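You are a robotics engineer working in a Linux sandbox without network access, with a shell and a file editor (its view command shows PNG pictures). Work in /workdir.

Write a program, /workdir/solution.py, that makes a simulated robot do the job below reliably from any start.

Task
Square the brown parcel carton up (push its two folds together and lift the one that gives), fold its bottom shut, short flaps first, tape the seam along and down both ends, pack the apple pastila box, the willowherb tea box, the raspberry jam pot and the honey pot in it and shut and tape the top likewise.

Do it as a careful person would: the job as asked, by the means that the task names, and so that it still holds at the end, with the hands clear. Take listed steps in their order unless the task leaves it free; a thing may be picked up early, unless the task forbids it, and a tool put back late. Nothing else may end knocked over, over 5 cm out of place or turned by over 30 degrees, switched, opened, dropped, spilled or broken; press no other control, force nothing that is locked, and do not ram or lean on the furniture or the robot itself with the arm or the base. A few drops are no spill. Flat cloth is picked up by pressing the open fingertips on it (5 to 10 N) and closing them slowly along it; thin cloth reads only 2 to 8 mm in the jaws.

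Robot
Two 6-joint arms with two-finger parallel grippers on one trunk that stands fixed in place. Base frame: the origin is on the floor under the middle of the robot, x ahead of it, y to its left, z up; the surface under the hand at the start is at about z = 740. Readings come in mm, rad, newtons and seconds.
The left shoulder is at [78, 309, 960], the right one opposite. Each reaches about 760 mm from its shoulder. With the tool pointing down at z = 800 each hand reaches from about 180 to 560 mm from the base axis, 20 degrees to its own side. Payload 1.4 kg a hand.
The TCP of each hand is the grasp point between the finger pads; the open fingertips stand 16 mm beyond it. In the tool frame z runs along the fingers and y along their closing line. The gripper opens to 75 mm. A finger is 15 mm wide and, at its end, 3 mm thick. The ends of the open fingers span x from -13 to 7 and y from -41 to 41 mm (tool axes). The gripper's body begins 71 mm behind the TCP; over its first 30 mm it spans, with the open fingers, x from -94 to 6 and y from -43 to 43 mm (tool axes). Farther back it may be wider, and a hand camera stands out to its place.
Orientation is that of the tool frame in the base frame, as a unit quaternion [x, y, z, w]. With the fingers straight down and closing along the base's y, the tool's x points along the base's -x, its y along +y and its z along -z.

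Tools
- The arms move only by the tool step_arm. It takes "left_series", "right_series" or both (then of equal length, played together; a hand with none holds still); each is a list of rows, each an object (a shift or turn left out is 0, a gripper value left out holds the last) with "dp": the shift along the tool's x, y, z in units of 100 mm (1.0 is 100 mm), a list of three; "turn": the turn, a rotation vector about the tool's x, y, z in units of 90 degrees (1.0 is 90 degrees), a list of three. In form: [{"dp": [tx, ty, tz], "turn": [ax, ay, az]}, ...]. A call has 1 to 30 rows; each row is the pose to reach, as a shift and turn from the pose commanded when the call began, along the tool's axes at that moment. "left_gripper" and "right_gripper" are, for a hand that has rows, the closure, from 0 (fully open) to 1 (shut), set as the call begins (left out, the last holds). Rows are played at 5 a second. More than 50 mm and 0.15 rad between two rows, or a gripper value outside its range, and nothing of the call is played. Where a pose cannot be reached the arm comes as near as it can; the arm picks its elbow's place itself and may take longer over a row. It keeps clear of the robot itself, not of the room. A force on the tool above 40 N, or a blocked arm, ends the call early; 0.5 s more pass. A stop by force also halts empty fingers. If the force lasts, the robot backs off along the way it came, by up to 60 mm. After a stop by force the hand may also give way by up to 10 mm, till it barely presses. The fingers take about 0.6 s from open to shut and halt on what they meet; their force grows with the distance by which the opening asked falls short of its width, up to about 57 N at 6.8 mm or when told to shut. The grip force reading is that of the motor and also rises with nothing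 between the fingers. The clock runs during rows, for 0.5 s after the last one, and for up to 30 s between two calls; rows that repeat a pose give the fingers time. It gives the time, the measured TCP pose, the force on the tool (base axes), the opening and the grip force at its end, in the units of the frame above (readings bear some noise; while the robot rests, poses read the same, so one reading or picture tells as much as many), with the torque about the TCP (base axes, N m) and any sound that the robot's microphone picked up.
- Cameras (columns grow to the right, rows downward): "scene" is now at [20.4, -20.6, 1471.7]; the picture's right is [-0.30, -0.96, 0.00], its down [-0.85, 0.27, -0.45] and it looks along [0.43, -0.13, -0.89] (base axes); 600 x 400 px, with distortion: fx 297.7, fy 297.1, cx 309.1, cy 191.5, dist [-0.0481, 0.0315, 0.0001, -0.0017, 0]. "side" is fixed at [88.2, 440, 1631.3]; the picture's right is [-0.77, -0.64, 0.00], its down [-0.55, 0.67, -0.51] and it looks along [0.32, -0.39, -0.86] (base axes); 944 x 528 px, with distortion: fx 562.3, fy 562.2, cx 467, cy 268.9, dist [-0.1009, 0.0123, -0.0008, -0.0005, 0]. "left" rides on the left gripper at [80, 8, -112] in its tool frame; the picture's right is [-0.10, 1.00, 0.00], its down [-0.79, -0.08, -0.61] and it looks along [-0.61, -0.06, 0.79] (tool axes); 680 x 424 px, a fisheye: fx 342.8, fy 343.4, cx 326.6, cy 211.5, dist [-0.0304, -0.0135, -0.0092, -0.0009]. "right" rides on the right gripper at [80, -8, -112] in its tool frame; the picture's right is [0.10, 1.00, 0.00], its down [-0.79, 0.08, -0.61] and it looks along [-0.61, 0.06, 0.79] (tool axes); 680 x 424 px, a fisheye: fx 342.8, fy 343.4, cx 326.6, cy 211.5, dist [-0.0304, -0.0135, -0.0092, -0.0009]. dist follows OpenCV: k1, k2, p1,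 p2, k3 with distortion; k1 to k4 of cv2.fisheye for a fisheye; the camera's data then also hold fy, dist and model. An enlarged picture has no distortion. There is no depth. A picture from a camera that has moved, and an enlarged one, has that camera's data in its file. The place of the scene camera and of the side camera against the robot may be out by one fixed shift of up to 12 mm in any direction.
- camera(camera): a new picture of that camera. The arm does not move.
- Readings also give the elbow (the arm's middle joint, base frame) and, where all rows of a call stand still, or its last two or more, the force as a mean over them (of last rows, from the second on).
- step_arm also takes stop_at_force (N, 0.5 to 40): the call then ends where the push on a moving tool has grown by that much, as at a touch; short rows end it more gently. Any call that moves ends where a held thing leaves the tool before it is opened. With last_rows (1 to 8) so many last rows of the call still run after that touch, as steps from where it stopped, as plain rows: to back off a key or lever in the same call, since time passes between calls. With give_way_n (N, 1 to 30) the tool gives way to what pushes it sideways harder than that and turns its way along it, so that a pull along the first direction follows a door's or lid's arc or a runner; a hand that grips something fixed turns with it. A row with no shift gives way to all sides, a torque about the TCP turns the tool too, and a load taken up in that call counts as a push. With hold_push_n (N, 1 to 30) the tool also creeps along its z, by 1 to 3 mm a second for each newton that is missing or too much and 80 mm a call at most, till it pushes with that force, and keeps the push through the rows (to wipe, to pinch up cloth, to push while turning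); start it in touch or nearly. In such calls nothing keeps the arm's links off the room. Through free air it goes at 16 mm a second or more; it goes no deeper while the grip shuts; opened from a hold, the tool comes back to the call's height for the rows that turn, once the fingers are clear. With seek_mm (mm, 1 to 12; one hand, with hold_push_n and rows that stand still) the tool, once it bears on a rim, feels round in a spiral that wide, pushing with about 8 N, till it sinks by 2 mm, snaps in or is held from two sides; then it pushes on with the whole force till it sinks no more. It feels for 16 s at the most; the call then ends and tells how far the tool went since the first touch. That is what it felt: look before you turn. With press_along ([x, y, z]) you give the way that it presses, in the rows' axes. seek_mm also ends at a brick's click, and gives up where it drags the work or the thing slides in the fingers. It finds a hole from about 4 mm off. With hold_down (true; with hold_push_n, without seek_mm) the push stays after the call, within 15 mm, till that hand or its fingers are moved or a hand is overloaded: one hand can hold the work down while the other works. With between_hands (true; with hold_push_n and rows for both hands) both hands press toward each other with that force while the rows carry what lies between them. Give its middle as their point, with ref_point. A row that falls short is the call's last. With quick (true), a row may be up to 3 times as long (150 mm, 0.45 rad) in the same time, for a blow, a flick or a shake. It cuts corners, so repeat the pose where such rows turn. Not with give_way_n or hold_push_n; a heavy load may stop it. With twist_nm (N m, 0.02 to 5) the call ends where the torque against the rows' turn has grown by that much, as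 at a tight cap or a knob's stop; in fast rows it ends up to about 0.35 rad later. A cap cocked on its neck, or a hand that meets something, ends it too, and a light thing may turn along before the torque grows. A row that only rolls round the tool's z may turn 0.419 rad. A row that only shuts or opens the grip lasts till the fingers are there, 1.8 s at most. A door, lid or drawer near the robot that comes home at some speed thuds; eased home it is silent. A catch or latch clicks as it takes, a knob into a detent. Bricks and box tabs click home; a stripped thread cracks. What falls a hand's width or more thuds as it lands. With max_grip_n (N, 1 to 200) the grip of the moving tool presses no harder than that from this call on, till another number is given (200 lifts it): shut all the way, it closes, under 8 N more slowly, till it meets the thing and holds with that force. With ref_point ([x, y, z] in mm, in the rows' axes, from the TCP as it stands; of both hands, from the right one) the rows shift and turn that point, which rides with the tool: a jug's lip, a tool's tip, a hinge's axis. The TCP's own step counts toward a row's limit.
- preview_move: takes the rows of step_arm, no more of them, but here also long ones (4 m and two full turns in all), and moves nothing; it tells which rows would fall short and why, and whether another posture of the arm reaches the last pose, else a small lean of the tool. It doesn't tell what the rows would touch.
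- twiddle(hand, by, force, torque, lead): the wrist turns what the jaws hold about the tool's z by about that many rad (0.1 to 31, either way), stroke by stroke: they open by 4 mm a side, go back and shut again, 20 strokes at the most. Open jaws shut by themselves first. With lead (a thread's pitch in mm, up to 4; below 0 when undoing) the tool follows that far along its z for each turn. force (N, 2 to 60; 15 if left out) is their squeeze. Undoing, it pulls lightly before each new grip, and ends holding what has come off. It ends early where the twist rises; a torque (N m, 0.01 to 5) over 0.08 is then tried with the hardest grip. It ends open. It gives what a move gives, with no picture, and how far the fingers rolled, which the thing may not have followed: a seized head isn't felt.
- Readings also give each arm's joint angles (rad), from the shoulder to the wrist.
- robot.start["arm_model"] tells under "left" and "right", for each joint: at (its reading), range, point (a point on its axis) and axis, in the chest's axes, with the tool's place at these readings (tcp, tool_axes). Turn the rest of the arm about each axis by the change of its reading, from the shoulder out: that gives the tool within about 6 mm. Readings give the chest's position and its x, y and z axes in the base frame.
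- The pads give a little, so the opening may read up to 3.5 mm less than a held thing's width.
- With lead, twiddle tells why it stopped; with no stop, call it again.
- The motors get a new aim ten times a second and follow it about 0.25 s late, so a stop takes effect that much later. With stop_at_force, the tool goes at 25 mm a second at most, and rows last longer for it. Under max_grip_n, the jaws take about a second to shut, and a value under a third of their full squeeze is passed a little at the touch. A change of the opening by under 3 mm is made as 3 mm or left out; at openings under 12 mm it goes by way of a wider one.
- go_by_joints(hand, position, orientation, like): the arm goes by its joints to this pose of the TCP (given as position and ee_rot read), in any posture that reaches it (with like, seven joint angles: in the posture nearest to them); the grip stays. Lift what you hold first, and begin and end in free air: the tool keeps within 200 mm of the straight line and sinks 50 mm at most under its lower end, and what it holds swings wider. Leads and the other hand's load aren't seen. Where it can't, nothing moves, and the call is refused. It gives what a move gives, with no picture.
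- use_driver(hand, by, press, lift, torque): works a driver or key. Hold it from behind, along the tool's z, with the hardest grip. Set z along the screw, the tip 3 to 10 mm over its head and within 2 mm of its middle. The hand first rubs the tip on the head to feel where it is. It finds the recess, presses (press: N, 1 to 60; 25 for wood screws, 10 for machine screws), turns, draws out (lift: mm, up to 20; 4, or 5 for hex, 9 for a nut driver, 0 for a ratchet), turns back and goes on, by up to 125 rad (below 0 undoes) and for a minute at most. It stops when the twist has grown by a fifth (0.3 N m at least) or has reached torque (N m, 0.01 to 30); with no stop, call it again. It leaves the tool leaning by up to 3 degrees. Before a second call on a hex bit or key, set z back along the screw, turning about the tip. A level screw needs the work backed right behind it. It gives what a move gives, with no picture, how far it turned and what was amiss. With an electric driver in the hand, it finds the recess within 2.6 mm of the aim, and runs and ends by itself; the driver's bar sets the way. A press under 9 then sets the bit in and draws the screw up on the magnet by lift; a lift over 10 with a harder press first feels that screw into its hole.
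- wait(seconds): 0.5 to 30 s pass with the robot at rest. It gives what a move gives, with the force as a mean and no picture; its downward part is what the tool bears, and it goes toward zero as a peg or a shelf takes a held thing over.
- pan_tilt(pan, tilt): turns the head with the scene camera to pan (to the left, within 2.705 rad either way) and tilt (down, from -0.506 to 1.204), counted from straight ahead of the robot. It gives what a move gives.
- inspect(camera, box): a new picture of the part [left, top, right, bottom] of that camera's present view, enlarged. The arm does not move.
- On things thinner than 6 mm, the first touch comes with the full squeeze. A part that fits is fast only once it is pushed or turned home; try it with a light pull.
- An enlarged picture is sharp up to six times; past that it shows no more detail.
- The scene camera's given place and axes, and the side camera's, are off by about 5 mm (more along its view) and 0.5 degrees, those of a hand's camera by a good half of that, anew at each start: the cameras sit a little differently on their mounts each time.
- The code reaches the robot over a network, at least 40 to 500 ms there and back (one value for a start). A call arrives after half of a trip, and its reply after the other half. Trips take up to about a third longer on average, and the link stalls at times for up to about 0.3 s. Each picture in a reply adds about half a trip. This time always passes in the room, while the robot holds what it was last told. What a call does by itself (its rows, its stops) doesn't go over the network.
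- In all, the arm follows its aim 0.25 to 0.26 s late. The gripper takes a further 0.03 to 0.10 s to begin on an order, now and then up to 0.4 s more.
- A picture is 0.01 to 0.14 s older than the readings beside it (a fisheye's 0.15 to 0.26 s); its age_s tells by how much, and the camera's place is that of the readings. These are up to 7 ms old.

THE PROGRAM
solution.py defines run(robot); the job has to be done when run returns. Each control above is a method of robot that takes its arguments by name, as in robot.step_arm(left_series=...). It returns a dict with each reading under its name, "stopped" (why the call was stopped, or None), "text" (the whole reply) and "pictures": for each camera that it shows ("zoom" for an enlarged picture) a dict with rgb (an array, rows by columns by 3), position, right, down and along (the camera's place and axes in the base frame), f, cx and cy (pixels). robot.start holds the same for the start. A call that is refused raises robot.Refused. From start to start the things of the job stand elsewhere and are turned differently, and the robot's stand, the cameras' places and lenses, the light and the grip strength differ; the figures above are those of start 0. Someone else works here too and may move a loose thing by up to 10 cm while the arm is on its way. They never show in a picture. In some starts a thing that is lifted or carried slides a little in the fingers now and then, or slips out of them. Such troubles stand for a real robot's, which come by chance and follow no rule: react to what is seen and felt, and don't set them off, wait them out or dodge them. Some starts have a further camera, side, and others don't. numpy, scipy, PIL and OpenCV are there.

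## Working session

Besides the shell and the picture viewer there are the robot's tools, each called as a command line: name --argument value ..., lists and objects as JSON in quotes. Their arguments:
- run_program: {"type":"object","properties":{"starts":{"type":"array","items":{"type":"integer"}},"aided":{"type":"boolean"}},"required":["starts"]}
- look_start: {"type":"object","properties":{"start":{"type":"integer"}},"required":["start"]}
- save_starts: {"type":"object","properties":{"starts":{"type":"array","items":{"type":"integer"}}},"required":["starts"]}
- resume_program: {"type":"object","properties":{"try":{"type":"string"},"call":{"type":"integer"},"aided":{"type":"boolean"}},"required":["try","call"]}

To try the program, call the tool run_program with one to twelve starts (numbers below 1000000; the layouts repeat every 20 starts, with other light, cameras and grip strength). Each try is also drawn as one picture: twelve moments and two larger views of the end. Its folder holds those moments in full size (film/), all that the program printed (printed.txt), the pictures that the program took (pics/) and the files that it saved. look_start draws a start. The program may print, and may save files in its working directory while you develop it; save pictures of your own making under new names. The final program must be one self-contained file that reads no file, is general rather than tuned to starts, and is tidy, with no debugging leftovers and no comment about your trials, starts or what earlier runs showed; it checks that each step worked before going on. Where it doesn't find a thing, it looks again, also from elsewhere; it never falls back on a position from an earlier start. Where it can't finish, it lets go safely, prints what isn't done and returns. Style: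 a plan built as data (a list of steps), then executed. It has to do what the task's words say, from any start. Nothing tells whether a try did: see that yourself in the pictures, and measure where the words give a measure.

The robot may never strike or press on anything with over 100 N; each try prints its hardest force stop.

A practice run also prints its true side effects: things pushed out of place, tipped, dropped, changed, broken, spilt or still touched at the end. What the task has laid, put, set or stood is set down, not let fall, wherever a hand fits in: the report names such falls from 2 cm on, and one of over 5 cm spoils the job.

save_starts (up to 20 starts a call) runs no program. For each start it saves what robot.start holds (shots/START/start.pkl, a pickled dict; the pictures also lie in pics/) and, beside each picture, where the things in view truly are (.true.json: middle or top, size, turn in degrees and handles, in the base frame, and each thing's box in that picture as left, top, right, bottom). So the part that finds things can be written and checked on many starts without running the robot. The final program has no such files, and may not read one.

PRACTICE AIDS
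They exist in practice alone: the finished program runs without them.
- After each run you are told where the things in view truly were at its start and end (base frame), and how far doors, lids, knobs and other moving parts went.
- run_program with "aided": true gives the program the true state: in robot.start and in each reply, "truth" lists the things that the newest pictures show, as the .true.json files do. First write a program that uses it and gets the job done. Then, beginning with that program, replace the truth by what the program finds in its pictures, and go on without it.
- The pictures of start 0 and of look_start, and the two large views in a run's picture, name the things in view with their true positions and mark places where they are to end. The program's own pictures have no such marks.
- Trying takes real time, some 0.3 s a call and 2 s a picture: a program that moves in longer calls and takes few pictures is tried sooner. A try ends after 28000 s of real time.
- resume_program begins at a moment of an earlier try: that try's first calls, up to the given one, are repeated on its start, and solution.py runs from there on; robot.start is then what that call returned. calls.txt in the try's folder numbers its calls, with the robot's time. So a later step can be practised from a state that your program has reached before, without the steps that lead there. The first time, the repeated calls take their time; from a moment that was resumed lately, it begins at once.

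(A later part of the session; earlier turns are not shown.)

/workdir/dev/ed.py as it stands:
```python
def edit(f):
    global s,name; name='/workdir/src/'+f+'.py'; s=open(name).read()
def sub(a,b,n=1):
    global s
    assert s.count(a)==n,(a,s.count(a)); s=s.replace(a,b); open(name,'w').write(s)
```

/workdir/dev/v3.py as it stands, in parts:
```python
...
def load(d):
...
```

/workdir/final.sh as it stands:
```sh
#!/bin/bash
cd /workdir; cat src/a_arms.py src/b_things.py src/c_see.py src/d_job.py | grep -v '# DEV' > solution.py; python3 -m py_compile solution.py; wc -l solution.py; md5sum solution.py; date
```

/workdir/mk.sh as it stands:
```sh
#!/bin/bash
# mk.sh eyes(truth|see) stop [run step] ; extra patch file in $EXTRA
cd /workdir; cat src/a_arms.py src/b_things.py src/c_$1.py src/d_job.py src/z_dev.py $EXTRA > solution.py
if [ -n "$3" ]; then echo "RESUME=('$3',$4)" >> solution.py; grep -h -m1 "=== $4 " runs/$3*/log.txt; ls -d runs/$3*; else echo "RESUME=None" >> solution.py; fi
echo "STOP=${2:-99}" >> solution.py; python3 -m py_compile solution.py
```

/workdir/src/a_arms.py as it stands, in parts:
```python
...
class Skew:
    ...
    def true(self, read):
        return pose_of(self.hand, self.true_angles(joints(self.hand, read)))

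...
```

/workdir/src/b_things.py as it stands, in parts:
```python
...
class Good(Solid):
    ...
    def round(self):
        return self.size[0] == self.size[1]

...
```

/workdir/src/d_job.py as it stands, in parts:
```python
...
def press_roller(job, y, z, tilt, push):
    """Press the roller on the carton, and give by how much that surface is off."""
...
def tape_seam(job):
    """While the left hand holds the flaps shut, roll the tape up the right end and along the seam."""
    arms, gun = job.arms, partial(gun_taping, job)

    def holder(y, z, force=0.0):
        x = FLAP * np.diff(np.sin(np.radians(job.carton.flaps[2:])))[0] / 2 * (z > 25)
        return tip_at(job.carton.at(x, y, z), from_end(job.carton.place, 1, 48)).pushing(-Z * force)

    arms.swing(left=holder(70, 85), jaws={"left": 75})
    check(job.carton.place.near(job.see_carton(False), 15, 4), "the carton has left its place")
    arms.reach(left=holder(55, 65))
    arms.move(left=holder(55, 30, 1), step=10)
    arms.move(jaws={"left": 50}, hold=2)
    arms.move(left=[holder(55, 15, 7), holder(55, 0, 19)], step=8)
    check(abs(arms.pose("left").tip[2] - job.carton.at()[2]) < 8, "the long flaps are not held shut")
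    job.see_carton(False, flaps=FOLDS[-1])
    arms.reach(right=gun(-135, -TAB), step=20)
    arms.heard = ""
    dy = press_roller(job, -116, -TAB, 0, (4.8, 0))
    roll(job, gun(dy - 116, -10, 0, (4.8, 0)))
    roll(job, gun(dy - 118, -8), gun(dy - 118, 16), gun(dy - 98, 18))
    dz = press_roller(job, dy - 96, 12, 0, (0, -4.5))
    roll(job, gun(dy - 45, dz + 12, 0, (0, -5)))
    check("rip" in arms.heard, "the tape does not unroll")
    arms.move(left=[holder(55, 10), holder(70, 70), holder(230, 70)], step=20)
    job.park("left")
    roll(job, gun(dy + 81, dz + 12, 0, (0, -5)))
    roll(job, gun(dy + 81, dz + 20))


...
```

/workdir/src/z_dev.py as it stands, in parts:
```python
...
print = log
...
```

```bash
cd /workdir; cat dev/ed.py; cat dev/roller.py; cat sum.sh tb.sh
```

```text
def edit(f):
    global s,name; name='/workdir/src/'+f+'.py'; s=open(name).read()
def sub(a,b,n=1):
    global s
    assert s.count(a)==n,(a,s.count(a)); s=s.replace(a,b); open(name,'w').write(s)
"""true roller (x,y,z) in the carton's frame, z from its top, at each taping move"""
import pickle,sys,glob,re,numpy as np
for d in sum((sorted(glob.glob('/workdir/runs/'+a)) for a in sys.argv[2:]),[]):
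    C={c['n']:c for c in pickle.load(open(d+'/calls.pkl','rb'))}; T={}; o=''; step=''; seen=0
    for l in open(d+'/log.txt'):
        if l.startswith('==='):
            if o: print(d.split('/')[-1],o)
            o=''; step=l.split()[3]; seen=0
        m=re.match(r'\[(\d+)\] (\w+)',l)
        if not m: continue
        T.update({t['name']:t for t in C[int(m[1])].get('truth',[])}); seen|=m[2]=='press_roller'
        if step==sys.argv[1] and ' R(' in l and seen:
            g=T['red tape gun']; c=T['brown parcel carton']; a=np.radians(c['yaw']+90); R=np.array([[np.cos(a),np.sin(a),0],[-np.sin(a),np.cos(a),0],[0,0,1]])
            p=R@(np.array(g['centre'])-c['centre'])-[71.75*(1 if c['centre'][2]>830 else -1),0,54]; h=R@(np.array(g['handles'][0])-g['centre'])
            w=complex(h[1],h[2]); w=w/abs(w); k=complex(141.5,-50.5)/complex(-93.5,-17.3)*abs(complex(-93.5,-17.3)); r=w*k.conjugate()
            o+=f" ({p[1]+r.real:.0f},{p[2]+r.imag:.0f}){'S'*('snap' in l)}{'r'*('rip' in l)}"
#!/bin/bash
# sum.sh RUN [n]: outcome of each start, with n lines before each trouble
cd /workdir; for d in $(ls -d runs/$1* | sort -V); do echo "## $d $(grep -E 'ALL DONE|GAVE UP|CRASH' $d/log.txt)"; grep -E -B${2:-0} "TROUBLE" $d/log.txt | grep -v '^--' | cut -c1-200; done
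#!/bin/bash
# tb.sh RUN_startN before after [which trouble]
cd /workdir; n=$(grep -n TROUBLE runs/$1/log.txt | sed -n ${4:-1}p | cut -d: -f1); sed -n "$((n-$2)),$((n+$3))p" runs/$1/log.txt | sed "${SED:-s/| c(.*t90//}" | cut -c1-${W:-140}
```

```bash
cd /workdir && ls runs | tail -25; cat dev/dry2.py; cat dev/tr.py
```

```text
083_start16
084_start16
085_start20
085_start21
085_start22
085_start23
086_start23
089_start18
089_start21
090_start21
091_start21
092_start21
093_start24
094_start1031
094_start24
094_start25
094_start26
095_start27
095_start28
095_start29
095_start30
095_start31
095_start32
095_start33
095_start34
"""ideal dry run with clearance report: dry2.py START [verbose]"""
import sys, os, pickle, runpy, json, glob, numpy as np
from scipy.spatial.transform import Rotation as Rot
L={}; exec(open('/workdir/dev/lib0.py').read()+open('/workdir/dev/clear.py').read(),L)
S=runpy.run_path('/workdir/solution.py'); G=S['run'].__globals__
Place=S['Place']
def one(n):
    st=pickle.load(open(f'/workdir/shots/{n}/start.pkl','rb')); st['pictures']={}
    T={t['name']:t for f in glob.glob(f'/workdir/shots/{n}/pics/*.true.json') for t in json.load(open(f))['things']}
    goods={k:T[k] for k in ('apple pastila box','willowherb tea box','raspberry jam pot','honey pot')}
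    class Mock:
        class Refused(Exception): pass
        dry=True; seen=set()
        def __init__(s): s.start=st; s.s=dict(st,text='',stopped=None)
        def find(s,t):
            k=t.name; first=k not in s.seen; s.seen.add(k); rp=S['replace']
            if k=='carton': c=T['brown parcel carton']; return rp(t,place=Place(*c['centre'][:2],c['yaw']+90)) if first else t
            if k=='tape gun': g=T.get('red tape gun',dict(centre=[470,-560],yaw=(-25,0,29)[n%3])); return rp(t,place=Place(*g['centre'][:2],g['yaw'])) if first else t
            import traceback
            if any(f.name=='pick_good' for f in traceback.extract_stack()): goods.pop(k,0)
            return rp(t,place=Place(*T[k]['centre'][:2],T[k]['yaw']+90))
        def step_arm(s,**k):
            for h in ('left','right'):
                if h+'_series' in k:
                    g=arms[0].goal[h]; s.s[h+'_position']=list(g.p); s.s[h+'_ee_rot']=list(Rot.from_matrix(g.R).as_quat()); nn=len(k[h+'_series'])
                    if h+'_gripper' in k: s.s[h+'_opening']=75*(1-k[h+'_gripper'])
            s.s['clock']+=nn*.2+.8
            if worst:
                w=min(worst)
                if w[0]<25: G['log']('   !! gap',w)
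            worst.clear(); return dict(s.s)
        def __getattr__(s,n): return lambda **k: dict(s.s)
    arms=[None]; worst=[]; m=Mock()
    def lead(self,hand,goal):
        arms[0]=self; out=lead0(self,hand,goal); job=self.robot.job
        try: A={h:L['armsph'](h,(g.p,g.R),m.s[h+'_opening']) for h,g in self.goal.items()}
        except TypeError: return out
        if job.gun_grasp is not None:
            g=self.goal['right']; Rg=g.R@job.gun_grasp.R.T; A['right']+=L['gunsph'](g.p+Rg@(S['ROLLER']-job.gun_grasp.p),Rg)
        worst.append(L['gap'](A['left'],A['right']))
        w=L['gap'](*[[x for x in A[h] if x[2] in('upper','fore','wrist')] for h in A]); worst.append((w[0]-25,*w[1:],'ctl-25'))
        O=[(np.array([0,0,z]),45,'trunk') for z in range(850,1400,50)]+[(np.array([700+(z-740)*.3,y,z]),10,'card') for y in range(-175,260,30) for z in range(760,1050,30)]
        for k,t in goods.items():
            R=L['rv'](L['Z'],t['yaw']); a,b,c=t['size']; f=.7 if a==b else 1
            O+=[(np.array(t['centre'])+R@np.array([i*(a/2-10)*f,j*(b/2-10)*f,c/2-10]),12,k[:5]) for i in(-1,0,1) for j in(-1,1)]
        if job.gun_grasp is None and job.carton.corner<20 and job.gun_home and job.gun.place.x!=job.gun_home.x and np.linalg.norm(goal.p-job.gun.place.at())>150: O+=[(job.gun.place.at(35.5+45*np.cos(a),7.5+45*np.sin(a),48),10,'gun') for a in np.arange(0,6.3,.3)]
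        import traceback
        if any(f.name=='swing' for f in traceback.extract_stack()) and job.carton.corner>20:
            c=job.carton; hx,hz=(121,147) if not c.end_up else (73,S['MIDDLE_HEIGHT'][c.end_up]+54+67*np.cos(np.radians(min(c.flaps))))
            def dist(p): d=np.abs(c.place.local(p)-[0,0,hz/2])-[hx,104,hz/2]; return np.linalg.norm(np.maximum(d,0))+min(d.max(),0)
            worst.append(min((round(dist(p)-r)+10,nm,'carton+10') for p,r,nm in A[hand]))
        w=L['gap'](A[hand],O); worst.append((w[0]+10,*w[1:],'+10'))
        worst.append(min((round(max(c[0]-160,c[2]-850)-r)+10,nm,'shelf+10') for c,r,nm in A[hand]))
        worst.append(min((round(c[2]-740-r)+10,nm,'table+10') for c,r,nm in A[hand] if nm not in('finger','roll','roller','handle')))
        return out
    S['Arms'].lead=lead; G['check']=G['shows_tape']=lambda *a: None; E=S['Eyes']; E.face_the_table=E.close_up=E.from_hand=lambda *a,**k: None; E.calibrate=lambda s,c,*a: c
    os.makedirs('/tmp/dry',exist_ok=True); os.chdir('/tmp/dry'); open('log.txt','w'); S['run'](m)
    ls=open('log.txt').read().split('\n'); print('START',n)
    for i,l in enumerate(ls):
        if '!!' in l: print(l,'  ',next(x for x in ls[i:]+['[end'] if x.startswith('['))[:28])
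        elif not l.startswith(('[','===')) or 'ALL DONE' in l or os.environ.get('V'): print(l[:170])
lead0=S['Arms'].lead
for n in sys.argv[1:]: one(int(n))
"""tr.py RUN name-part from to : truth of a thing over the calls (only changes)"""
import pickle,sys,glob,numpy as np
C=pickle.load(open(glob.glob('/workdir/runs/'+sys.argv[1]+'*')[0]+'/calls.pkl','rb')); last=None
for c in C:
    if len(sys.argv)>3 and not int(sys.argv[3])<=c['n']<=int(sys.argv[4]): continue
    for t in c.get('truth',[]):
        if t['name'].endswith(sys.argv[2]):
            v=np.array([*t['centre'],t.get('yaw',0),t.get('tilt',0),t.get('now',0)],float)
            if last is None or np.abs(v-last).max()>float(sys.argv[5] if len(sys.argv)>5 else 2.5): print(c['n'],v.round().astype(int).tolist(),end='; '); last=v
print()
```

```bash
cd /workdir && python3 - <<'E'
exec(open('/workdir/dev/ed.py').read()); edit('d_job')
sub("gun(dy - 118, 16), gun(dy - 98, 18))","gun(dy - 118, 16), gun(dy - 94, 18))")
sub("press_roller(job, dy - 96, 12,","press_roller(job, dy - 93, 12,")
E
./tb.sh 095_start29 12 14; python3 dev/tr.py 095_start29 'tape gun' ; ./tb.sh 094_start1031 8 5;  python3 dev/tr.py 094_start1031 'tape gun' | tail -c 600; ./tb.sh 095_start28 6 3
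```

```text
=== 41 @382 make_room_for_gun t=890 cpu=16
=== 42 @382 take_gun t=890 cpu=16
[383] park:907 L(283,479,963) e(1,-3,-2) F(-1,-1,-1) o22  bt42 rt86
[384] . see tape gun (421,-620,39) err(-3,-5,1) 1.0/0.77 1.0/0.77
[385] approach:913 R(396,-663,849) e(0,0,1) F(-3,3,0) o62  rt86
[386] . see tape gun (420,-620,39) err(-4,-5,1) 0.8/0.74 0.8/0.74
[387] take_gun:1337 R(395,-664,779) e(0,-1,1) F(0,0,0) o62  rt86
[388] take_gun:1338 R(395,-664,750) e(0,-1,2) F(0,1,1) o62  rt86
[389] take_gun:1339 R(395,-663,748) e(0,-1,0) F(-1,0,0) o22  rt86
[390] . held (6,-1,-4)(0,0,0) 0.45/1.00 0.45/1.00
[391] take_gun:1343 R(391,-667,856) e(-1,0,-8) F(-1,3,-5) o22  rt86
[392] take_gun:1344 R(498,-608,1001) e(42,-133,-60) F(2,-2,0) o0  ft42 rt86 heard: thud stopped in row 13 (right hand): the held thing left 
TROUBLE shut and tape the top: a move was stopped (stopped in row 13 (right hand): the held thing left the tool; the commanded pose is now t
[393] back_off:1525 R(498,-609,1000) e(0,-1,-1) F(0,0,-1) o16  ft42 rt86
[394] back_off:1528 R(455,-592,1037) e(0,1,-4) F(2,-1,0) o16  bt42 ft42 rt86
[395] back_off:1532 R(453,-588,1058) e(1,1,-2) F(0,0,-1) o16  bt42 ft42 rt86
[396] back_off:1533 R(358,-683,1058) e(1,2,-2) F(-1,2,-1) o16 
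[397] park:907 R(191,-573,974) e(0,0,0) F(2,-2,1) o16  rt86
[398] . see carton (434,-182,-1) err(-2,-1,-1) k89 f(85,86,41,42) 1.0/0.99 1.0/0.48 1.0/0.48 1.0/0.49
=== 34 @398 shift_carton t=920 cpu=18 retry
=== 41 @398 make_room_for_gun t=920 cpu=18 retry
=== 42 @398 take_gun t=920 cpu=18 retry
[399] . see tape gun (602,-650,122) err(-3,-5,-1) 1.0/0.09 1.0/0.86 1.0/0.00 1.0/0.52
[400] . see tape gun (603,-651,123) err(-2,-6,0) 1.0/0.87 1.0/0.49 1.0/0.50 1.0/0.31
   !! reach right (588,-657,844) q(-36,70,32,41,91,27) -0.02
[401] approach:913 R(595,-660,834) e(-1,3,3) F(-6,4,-1) o62  rt86
TROUBLE shut and tape the top: the right hand is held up
1 [452, -569, 769, 4, 0, 0]; 48 [450, -569, 792, 5, 1, 0]; 49 [423, -618, 800, 38, 1, 0]; 50 [421, -617, 769, 38, 0, 0]; 168 [418, -622, 872, 39, 1, 0]; 169 [433, -492, 1072, 70, 90, 0]; 178 [437, -365, 1002, 31, 91, 0]; 179 [438, -347, 1001, 68, 90, 0]; 180 [437, -344, 1001, 18, 91, 0]; 181 [436, -344, 1038, -178, 89, 0]; 182 [438, -322, 1071, -58, 90, 0]; 183 [437, -319, 1067, -44, 90, 0]; 184 [440, -271, 1067, -41, 90, 0]; 187 [441, -143, 1067, -11, 91, 0]; 188 [442, -140, 1075, 4, 91, 0]; 189 [442, 94, 974, -90, 91, 0]; 190 [441, 93, 950, -90, 91, 0]; 191 [441, 92, 946, -90, 90, 0]; 195 [438, 80, 935, -91, 90, 0]; 197 [438, 79, 904, -90, 90, 0]; 198 [441, 85, 901, -90, 90, 0]; 201 [440, -44, 1100, -76, 90, 0]; 202 [440, -383, 1118, 138, 90, 0]; 203 [431, -494, 1104, 104, 90, 0]; 204 [426, -617, 900, 39, 1, 0]; 205 [424, -616, 790, 38, 1, 0]; 206 [424, -615, 769, 38, 0, 0]; 391 [422, -619, 874, 39, 1, 0]; 392 [605, -645, 769, 123, 0, 0]; 
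[436] tape_left_end:1427 R(471,125,817) e(-1,0,0) F(-2,1,-1) o22  heard: rip, snap, rip
[437] tape_left_end:1428 R(471,133,808) e(-2,0,-9) F(0,0,-5) o22 
[438] tape_left_end:1429 L(500,180,1104) e(0,0,4) F(1,0,-1) o0 
[439] park:906 L(281,483,970) e(-1,1,6) F(-2,-2,-2) o0 
[440] tape_left_end:1431 R(464,-33,1082) e(-2,1,-10) F(1,2,-4) o22  heard: snap
[441] tape_left_end:1432 R(450,-363,1099) e(-1,0,-13) F(-2,0,-5) o22 
=== 45 @441 put_gun t=1018 cpu=17
[442] put_gun:1346 R(448,-478,1127) e(1,-3,31) F(-1,1,-1) o0  heard: thud stopped in row 4 (right hand): the held thing left the tool; the c
TROUBLE shut and tape the top: a move was stopped (stopped in row 4 (right hand): the held thing left the tool; the commanded pose is now th
[443] back_off:1518 R(448,-478,1126) e(0,1,-1) F(-1,0,-1) o16 
[444] back_off:1521 R(393,-476,1133) e(1,0,1) F(2,-1,1) o16 
[445] back_off:1525 R(394,-474,1133) e(0,1,0) F(0,0,0) o16 
[446] back_off:1526 R(333,-562,1130) e(1,0,-2) F(1,2,0) o16 
[447] park:906 R(191,-573,974) e(-1,0,0) F(-1,2,-2) o16 
0]; 419 [427, -345, 976, -36, 90, 0]; 420 [430, -325, 1008, -1, 91, 0]; 421 [429, -323, 998, 113, 90, 0]; 422 [431, -323, 998, 2, 91, 0]; 423 [434, -274, 998, -4, 91, 0]; 425 [434, -274, 998, 0, 91, 0]; 426 [440, -146, 998, 26, 91, 0]; 427 [439, -145, 1006, 28, 91, 0]; 428 [449, 88, 907, -91, 91, 0]; 429 [449, 87, 881, -92, 91, 0]; 431 [446, 86, 878, -91, 91, 0]; 435 [440, 79, 867, -90, 90, 0]; 436 [443, 78, 834, -90, 90, 0]; 437 [445, 82, 825, -90, 90, 0]; 440 [439, -44, 1019, -15, 92, 0]; 441 [426, -376, 1035, 36, 91, 0]; 442 [402, -686, 797, 106, 102, 0]; 443 [411, -706, 789, 105, 90, 0]; 
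[439] . see tape gun (426,-618,38) err(-5,-5,0) 0.8/0.75 0.8/0.75
[440] shift_gun:1265 R(374,-681,774) e(0,-1,1) F(2,-2,1) o62 
[441] shift_gun:1266 R(374,-681,748) e(0,-1,0) F(1,-2,1) o62 
[442] shift_gun:1267 R(373,-681,746) e(-1,0,-2) F(0,-1,2) o22 
[443] shift_gun:1270 R(373,-681,772) e(-1,0,-6) F(3,-3,-5) o22 
[444] shift_gun:1271 R(372,-576,786) e(8,-8,8) F(1,0,0) o0  stopped in row 6 (right hand): the held thing left the tool; the commanded pose 
TROUBLE put the tape gun back: a move was stopped (stopped in row 6 (right hand): the held thing left the tool; the commanded pose is now th
[445] back_off:1525 R(371,-575,786) e(-1,1,0) F(0,0,0) o16 
[446] back_off:1528 R(372,-577,949) e(0,-1,-1) F(1,0,0) o16 
[447] back_off:1532 R(359,-568,1067) e(-2,0,0) F(-2,1,-2) o16 
```

```bash
cd /workdir && python3 dev/roller.py tape_seam '089_*' '092_*' '094_*' '095_*' | cut -c1-170
```

```text
089_start18  (-116,-51)r (-116,-53) (-114,-14)r (-93,17) (-92,11)r (-92,11) (-42,11)r (87,11)r (92,12)
089_start18  (-115,-47)r (-115,-47) (-115,-9)r (-90,23) (-89,10)r (-89,11) (-41,10)r (92,11)r (95,15)
094_start1031  (-117,-54)r (-113,-15)r (-93,17) (-92,11)r (-44,11)r (87,11)r (87,15)
094_start1031  (-117,-51)r (-117,-12)r (-95,21) (-93,11)r (-93,11) (-45,10)r (86,11)r (87,19)
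094_start24  (-116,-54)r (-114,-54) (-114,-17)r (-93,16) (-93,11)r (-46,11)r (84,11)r (87,18)r
094_start24  (-117,-49)r (-116,-10)r (-98,23) (-93,10)r (-46,11)r (83,11)r (88,21)
094_start25  (-115,-55) (-113,-55) (-116,-18)r (-95,15) (-94,11)r (-44,11)r (84,11)r (85,15)
094_start25  (-115,-51)r (-115,-10)r (-93,19) (-94,10)r (-43,11)r (85,11)r (90,21)
094_start26  (-115,-53)r (-116,-55) (-117,-17)r (-94,16) (-95,10)r (-48,11)r (84,10)r (85,12)
094_start26  (-114,-52)r (-115,-13)r (-94,20) (-91,11)r (-47,11)r (86,11)r (87,17)
095_start27  (-114,-54) (-114,-54) (-115,-17)r (-93,15) (-91,11)r (-43,10)r (85,10)r (85,16)
095_start27  (-115,-53)r (-116,-14)r (-95,16) (-94,10)r (-45,11)r (83,10)r (87,18)
095_start28  (-115,-53)r (-115,-17)r (-91,16) (-90,11)r (-43,11)r (85,10)r (89,16)
095_start28  (-116,-51)r (-116,-12)r (-94,19) (-92,10)r (-44,11)r (85,10)r (88,21)
095_start29  (-117,-55)r (-116,-55) (-117,-19)r (-97,14) (-92,10)r (-44,10)r (84,10)r (88,19)
095_start30  (-115,-53)r (-114,-53) (-117,-18)r (-93,14) (-94,11)r (-44,11)r (87,11)r (88,14)
095_start30  (-117,-53)r (-115,-52) (-114,-13)r (-94,16) (-90,11)r (-42,11)r (86,11)r (87,19)
095_start31  (-115,-54)r (-114,-15)r (-95,16) (-90,11)r (-43,11)r (88,11)r (88,15)
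095_start31  (-114,-52)r (-115,-12)r (-95,18) (-92,11)r (-93,11) (-44,11)r (86,11)r (89,17)
095_start32  (-116,-56) (-116,-20)r (-96,12) (-94,11)r (-45,10)r (83,11)r (84,12)
095_start32  (-115,-52)r (-114,-12)r (-94,17) (-94,10)r (-42,11)r (85,11)r (87,19)
095_start33  (-115,-56) (-114,-57) (-116,-19)r (-95,13) (-95,11)r (-45,11)r (84,11)r (85,15)
095_start33  (-116,-55)r (-115,-7)Sr (-98,22) (-102,9)r (-109,5) (-109,4) (-212,83)S (-274,46) (-317,125) (-318,13) (-318,-1) (-318,-2) (-318,-2) (-318,-2) (-318,-2) (-31
095_start33  (-116,-54)r (-116,-54)Sr (-116,-14)r (-95,16) (-93,11)r (-45,11)r (83,11)r (85,21)
095_start34  (-118,-54) (-116,-17)r (-94,13) (-93,10)r (-45,11)r (85,11)r (83,14)
095_start34  (-114,-52)Sr (-114,-12)r (-93,17) (-90,10)r (-42,11)r (86,11)r (89,22)
```

```bash
cd /workdir && cp -r src src_095 && ./final.sh
```

```text
1658 solution.py
2b0f40fa0bb04fb48f80e319be2ffbce  solution.py
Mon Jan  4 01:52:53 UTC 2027
```

run_program --starts '[35,36]'

```text
start 35: the program ran to its end; ended at 951 s after 453 calls; force stops 0; side effects: none; picture: runs/096_start35/film.png
truly, at the start (base frame, mm): brown parcel carton middle [459.0, -185.0, 742.0], turned -82.0 degrees; apple pastila box middle [519.0, 133.0, 765.0], turned -93.0 degrees; brown parcel carton inside top [415.0, -191.0, 813.0], turned -82.0 degrees; willowherb tea box middle [603.0, 129.0, 783.0], turned -93.0 degrees; raspberry jam pot middle [433.0, 181.0, 785.0], turned -93.0 degrees; honey pot middle [429.0, 93.0, 785.0], turned -93.0 degrees; brown parcel carton left bottom flap middle [373.0, -167.0, 748.0], turned to 0.0 degrees (shut 90.0, open 0.0); brown parcel carton front bottom flap middle [374.0, -197.0, 742.0], turned to 0.0 degrees (shut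 90.0, open 0.0); brown parcel carton left wall middle [455.0, -155.0, 748.0], turned to 2.0 degrees (shut 90.0, open 0.0); brown parcel carton back bottom flap middle [393.0, -336.0, 751.0], turned to 0.0 degrees (shut 90.0, open 0.0); brown parcel carton left top flap middle [536.0, -144.0, 748.0], turned to 0.0 degrees (shut 90.0, open 0.0); brown parcel carton back wall middle [479.0, -324.0, 751.0], turned to 178.0 degrees (shut 90.0, open 0.0); brown parcel carton front top flap middle [545.0, -173.0, 742.0], turned to 0.0 degrees (shut 90.0, open 0.0); brown parcel carton back top flap middle [564.0, -311.0, 751.0], turned to 0.0 degrees (shut 90.0, open 0.0); parcel goods board middle [511.0, 133.0, 744.0], turned -93.0 degrees
truly, at the end (base frame, mm): brown parcel carton middle [508.0, -189.0, 792.0], turned -89.0 degrees; apple pastila box middle [402.0, -146.0, 765.0], turned -90.0 degrees; brown parcel carton inside top [436.0, -191.0, 748.0], turned -89.0 degrees; willowherb tea box middle [467.0, -140.0, 782.0], turned -94.0 degrees; raspberry jam pot middle [407.0, -247.0, 784.0], turned -75.0 degrees; honey pot middle [467.0, -246.0, 784.0], turned 106.0 degrees; radio tuning knob middle [392.0, -802.0, 946.0], turned to 0.0 degrees (shut 0.0, open 270.0); radio volume knob middle [438.0, -802.0, 946.0], turned to 0.0 degrees (shut 0.0, open 270.0); red tape gun middle [475.0, -561.0, 769.0], turned 5.0 degrees; radio middle [490.0, -854.0, 986.0], turned -180.0 degrees; brown parcel carton right wall middle [438.0, -292.0, 792.0], turned to 90.1 degrees (shut 90.0, open 0.0); brown parcel carton right top flap middle [437.0, -257.0, 839.0], turned to 90.0 degrees (shut 90.0, open 0.0)
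truly, parts that move: brown parcel carton left bottom flap turns from 90 (shut) to 0 (open) degrees: 0 at the start, -0.7 to 102.1 on the way, 89.7 at the end; brown parcel carton front bottom flap turns from 90 (shut) to 0 (open) degrees: 0 at the start, -0.6 to 90.4 on the way, 90 at the end; brown parcel carton left wall turns from 90 (shut) to 0 (open) degrees: 2 at the start, 2 to 135 on the way, 90.1 at the end; brown parcel carton back bottom flap turns from 90 (shut) to 0 (open) degrees: 0 at the start, -3.5 to 90.1 on the way, 90 at the end; brown parcel carton left top flap turns from 90 (shut) to 0 (open) degrees: 0 at the start, -1.2 to 105 on the way, 90 at the end; brown parcel carton back wall turns from 90 (shut) to 0 (open) degrees: 178 at the start, 45 to 178 on the way, 89.9 at the end; brown parcel carton front top flap turns from 90 (shut) to 0 (open) degrees: 0 at the start, -2.5 to 90.3 on the way, 90.3 at the end; brown parcel carton back top flap turns from 90 (shut) to 0 (open) degrees: 0 at the start, -0.5 to 90.4 on the way, 90.3 at the end
The carton is packed, shut and taped.

start 36: the program ran to its end; ended at 1038 s after 438 calls; force stops 0; side effects: none; picture: runs/096_start36/film.png
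truly, at the start (base frame, mm): brown parcel carton middle [418.0, -167.0, 742.0], turned -98.0 degrees; apple pastila box middle [489.0, 128.0, 765.0], turned -94.0 degrees; brown parcel carton inside top [374.0, -162.0, 813.0], turned -98.0 degrees; willowherb tea box middle [573.0, 122.0, 783.0], turned -94.0 degrees; raspberry jam pot middle [404.0, 178.0, 785.0], turned -94.0 degrees; honey pot middle [398.0, 90.0, 785.0], turned -94.0 degrees; brown parcel carton left bottom flap middle [340.0, -127.0, 748.0], turned to 0.0 degrees (shut 90.0, open 0.0); brown parcel carton front bottom flap middle [332.0, -156.0, 742.0], turned to 0.0 degrees (shut 90.0, open 0.0); brown parcel carton left wall middle [422.0, -138.0, 748.0], turned to 2.0 degrees (shut 90.0, open 0.0); brown parcel carton back bottom flap middle [314.0, -295.0, 751.0], turned to 0.0 degrees (shut 90.0, open 0.0); brown parcel carton back wall middle [400.0, -306.0, 751.0], turned to 178.0 degrees (shut 90.0, open 0.0); brown parcel carton left top flap middle [504.0, -148.0, 748.0], turned to 0.0 degrees (shut 90.0, open 0.0); brown parcel carton front top flap middle [503.0, -179.0, 742.0], turned to 0.0 degrees (shut 90.0, open 0.0); brown parcel carton back top flap middle [485.0, -317.0, 751.0], turned to 0.0 degrees (shut 90.0, open 0.0); brown parcel carton right top flap middle [477.0, -347.0, 744.0], turned to -0.0 degrees (shut 90.0, open 0.0); parcel goods board middle [481.0, 128.0, 744.0], turned -94.0 degrees
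truly, at the end (base frame, mm): brown parcel carton middle [512.0, -190.0, 792.0], turned -91.0 degrees; apple pastila box middle [407.0, -144.0, 765.0], turned -92.0 degrees; brown parcel carton inside top [440.0, -189.0, 748.0], turned -91.0 degrees; willowherb tea box middle [471.0, -134.0, 782.0], turned -95.0 degrees; raspberry jam pot middle [404.0, -244.0, 784.0], turned -79.0 degrees; honey pot middle [472.0, -245.0, 784.0], turned 101.0 degrees; radio tuning knob middle [391.0, -803.0, 946.0], turned to 0.0 degrees (shut 0.0, open 270.0); radio volume knob middle [438.0, -803.0, 946.0], turned to 0.0 degrees (shut 0.0, open 270.0); red tape gun middle [499.0, -554.0, 769.0], turned -25.0 degrees; radio middle [490.0, -854.0, 986.0], turned 180.0 degrees; brown parcel carton right wall middle [438.0, -291.0, 792.0], turned to 89.9 degrees (shut 90.0, open 0.0); brown parcel carton right top flap middle [439.0, -255.0, 839.0], turned to 90.0 degrees (shut 90.0, open 0.0)
truly, parts that move: brown parcel carton left bottom flap turns from 90 (shut) to 0 (open) degrees: 0 at the start, -1.3 to 105.5 on the way, 89.7 at the end; brown parcel carton front bottom flap turns from 90 (shut) to 0 (open) degrees: 0 at the start, -0.1 to 90.3 on the way, 90 at the end; brown parcel carton left wall turns from 90 (shut) to 0 (open) degrees: 2 at the start, 2 to 135 on the way, 89.9 at the end; brown parcel carton back bottom flap turns from 90 (shut) to 0 (open) degrees: 0 at the start, -5.2 to 90.3 on the way, 90 at the end; brown parcel carton back wall turns from 90 (shut) to 0 (open) degrees: 178 at the start, 45 to 178 on the way, 90.1 at the end; brown parcel carton left top flap turns from 90 (shut) to 0 (open) degrees: 0 at the start, -0.6 to 106.6 on the way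, 90 at the end; brown parcel carton front top flap turns from 90 (shut) to 0 (open) degrees: 0 at the start, -3.1 to 90.3 on the way, 90.3 at the end; brown parcel carton back top flap turns from 90 (shut) to 0 (open) degrees: 0 at the start, -0.9 to 90.3 on the way, 90.3 at the end
The carton is packed, shut and taped.
```

View /workdir/runs/096_start35/film.png

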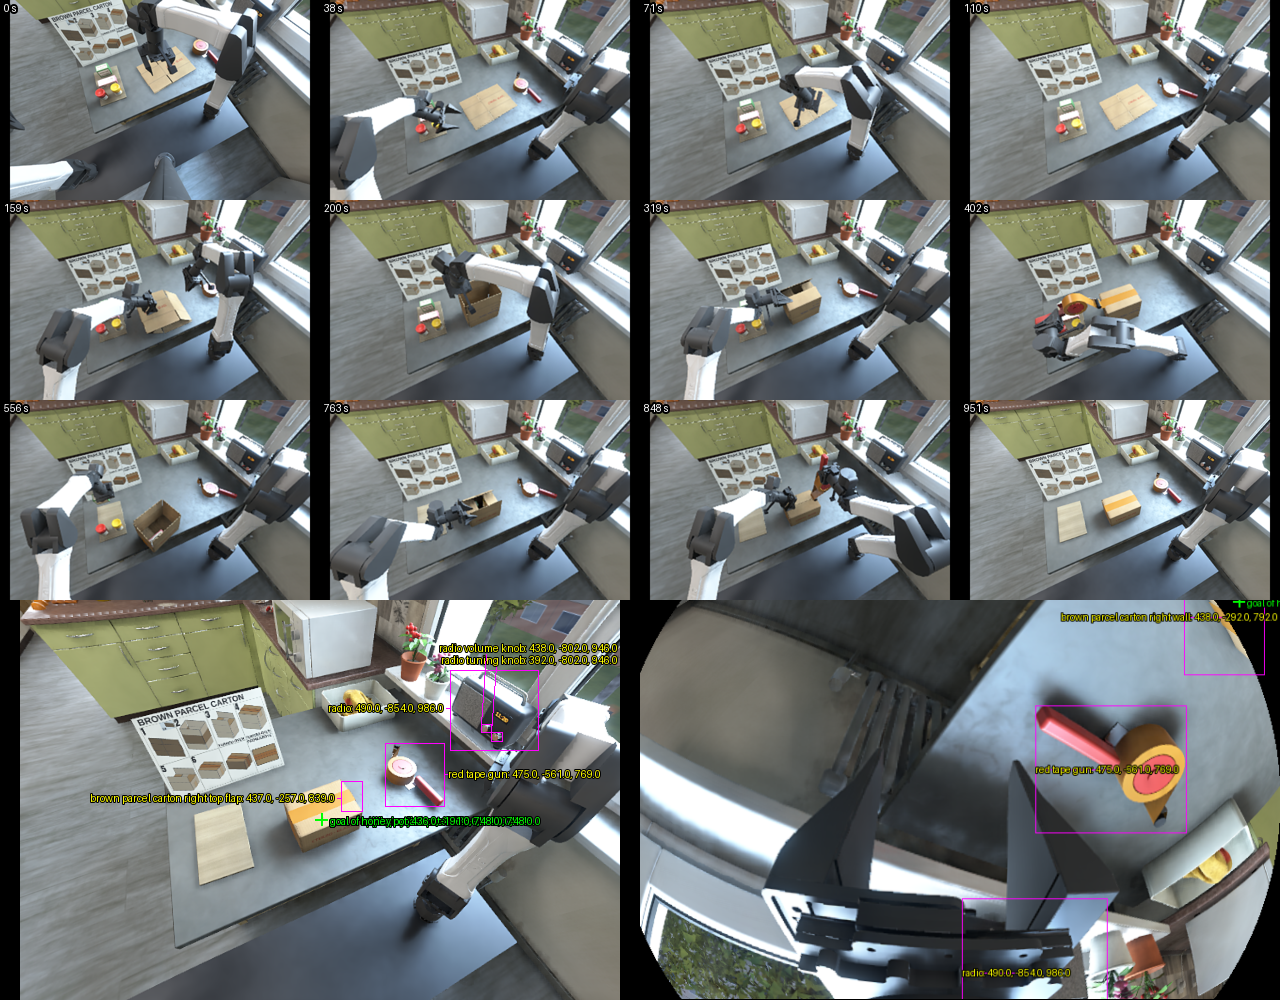

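```bash
cd /workdir; ls runs/096_start35 runs/096_start35/film; ls runs/096_start35/pics | tail -12
```

```text
runs/096_start35:
calls.txt
film
film.png
pics
printed.txt
solution.py

runs/096_start35/film:
00_0s.png
01_38s.png
02_71s.png
03_110s.png
04_159s.png
05_200s.png
06_319s.png
07_402s.png
08_556s.png
09_763s.png
10_848s.png
11_951s.png
485_right.json
485_right.png
486_zoom.json
486_zoom.png
487_zoom.json
487_zoom.png
489_zoom.json
489_zoom.png
491_zoom.json
491_zoom.png
504_zoom.json
504_zoom.png
```

```bash
cd /workdir && python3 - <<'E'
import json,glob,collections
D=collections.defaultdict(list)
for f in glob.glob('shots/*/pics/*.true.json'):
    for t in json.load(open(f))['things']:
        if 'carton' not in t['name']: D[t['name']].append((*t['centre'],t.get('yaw',0),*t.get('size',[0,0,0])))
import numpy as np
np.set_printoptions(suppress=True,linewidth=200)
for k,v in D.items(): v=np.array(v); print(k,len(v),v.min(0).round(),v.max(0).round())
E
cat dev/ds.py; ls dev; ./mk.sh see 99 095_start34 2
```

```text
apple pastila box 240 [ 479.   89.  765. -119.  110.   45.   35.] [530. 134. 765. -68. 110.  45.  35.]
willowherb tea box 240 [ 560.   65.  783. -119.   75.   45.   70.] [613. 141. 783. -68.  75.  45.  70.]
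raspberry jam pot 240 [ 382.  106.  785. -119.   52.   52.   74.] [472. 195. 785. -68.  52.  52.  74.]
honey pot 240 [ 398.   24.  785. -119.   52.   52.   74.] [447. 118. 785. -68.  52.  52.  74.]
parcel goods board 136 [ 472.   90.  744. -119.  160.  260.    8.] [522. 135. 744. -73. 160. 260.   8.]
red tape gun 28 [ 452. -572.  769.  -25.  307.  125.   58.] [ 494. -533.  769.   10.  307.  125.   58.]
"""dataset of logged looks: looks(run glob, name) -> (tag, view with arms hidden, truth dict, job at the step's start, log line)"""
exec(open('/workdir/dev/v.py').read())
import re, os
def ck(d,k,r):
    class Loader(pickle.Unpickler):
        def persistent_load(s,key): return r if key=='robot' else globals()[key]
    return Loader(open(f'{d}/ck{k}.pkl','rb')).load()[0]
def looks(pattern,name):
    for d in sorted(glob.glob('/workdir/runs/'+pattern)):
        if not os.path.exists(d+'/ck1.pkl'): continue
        r=Replay(d); step=0
        for l in open(d+'/log.txt'):
            m=re.match(r'=== (\d+)',l)
            if m: step=int(m[1])
            m=re.match(r'\[(\d+)\] \. see '+name,l)
            if not m or step==0: continue
            n=int(m[1]); job=ck(d,step,r); r.arms.skew=job.arms.skew; r.eyes.mount=job.eyes.mount; r.eyes.in_hand=getattr(job.eyes,'in_hand',r.eyes.in_hand); r.go(n)
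            p=r.camera()['pictures']
            if 'zoom' not in p: continue
            T={t['name']:t for c in r.C if c['n']<=n for t in c.get('truth',[])}
            yield f"{d.split('/')[-1]}/{n}", r.eyes.without_arms(View(p['zoom'],job.eyes.mount['scene'])), T, job, l
def wire(view,shape,im=None):
    im=view.rgb[...,::-1].copy() if im is None else im
    for b in shape:
        for a in range(3):
            for s in((-.5,-.5),(-.5,.5),(.5,-.5),(.5,.5)):
                c=b[0]+s[0]*b[1+(a+1)%3]+s[1]*b[1+(a+2)%3]; u,v=view.project([c-b[1+a]/2,c+b[1+a]/2])
                cv2.line(im,tuple(u.round().astype(int).tolist()),tuple(v.round().astype(int).tolist()),(0,255,0),1)
    return im
def sheet(ims,cols,w=440,f='/workdir/view/a.png'):
    ims=[cv2.resize(i,(w,w*ims[0].shape[0]//ims[0].shape[1]),interpolation=cv2.INTER_AREA) for i in ims]
    ims+=[ims[0]*0]*(-len(ims)%cols); cv2.imwrite(f,np.vstack([np.hstack(ims[i:i+cols]) for i in range(0,len(ims),cols)]))
clear.py
dry.py
dry2.py
ds.py
e1.py
e10.py
e11.py
e12.py
e13.py
e14.py
e15.py
e16.py
e17.py
e18.py
e19.py
e2.py
e20.py
e21.py
e22.py
e23.py
e24.py
e25.py
e26.py
e27.py
e28.py
e29.py
e3.py
e30.py
e4.py
e5.py
e6.py
e7.py
e8.py
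e9.py
ed.py
errs.py
expo.py
gen1.py
gen2.py
gen3.py
grip.py
grip2.py
grip3.py
h1.py
held.py
ident.py
ident2.py
k.py
kin.py
kin2.py
lib0.py
mont.py
rep.py
roller.py
selfcol.py
sim.py
tapes.py
tr.py
v.py
v1.py
v2.py
v3.py
v4.py
v5.py
v6.py
v7.py
v8.py
v9.py
vis0.py
x1.py
x2.py
x3.py
x4.py
=== 2 @54 slide_flat_carton t=107 cpu=6
runs/095_start34
```

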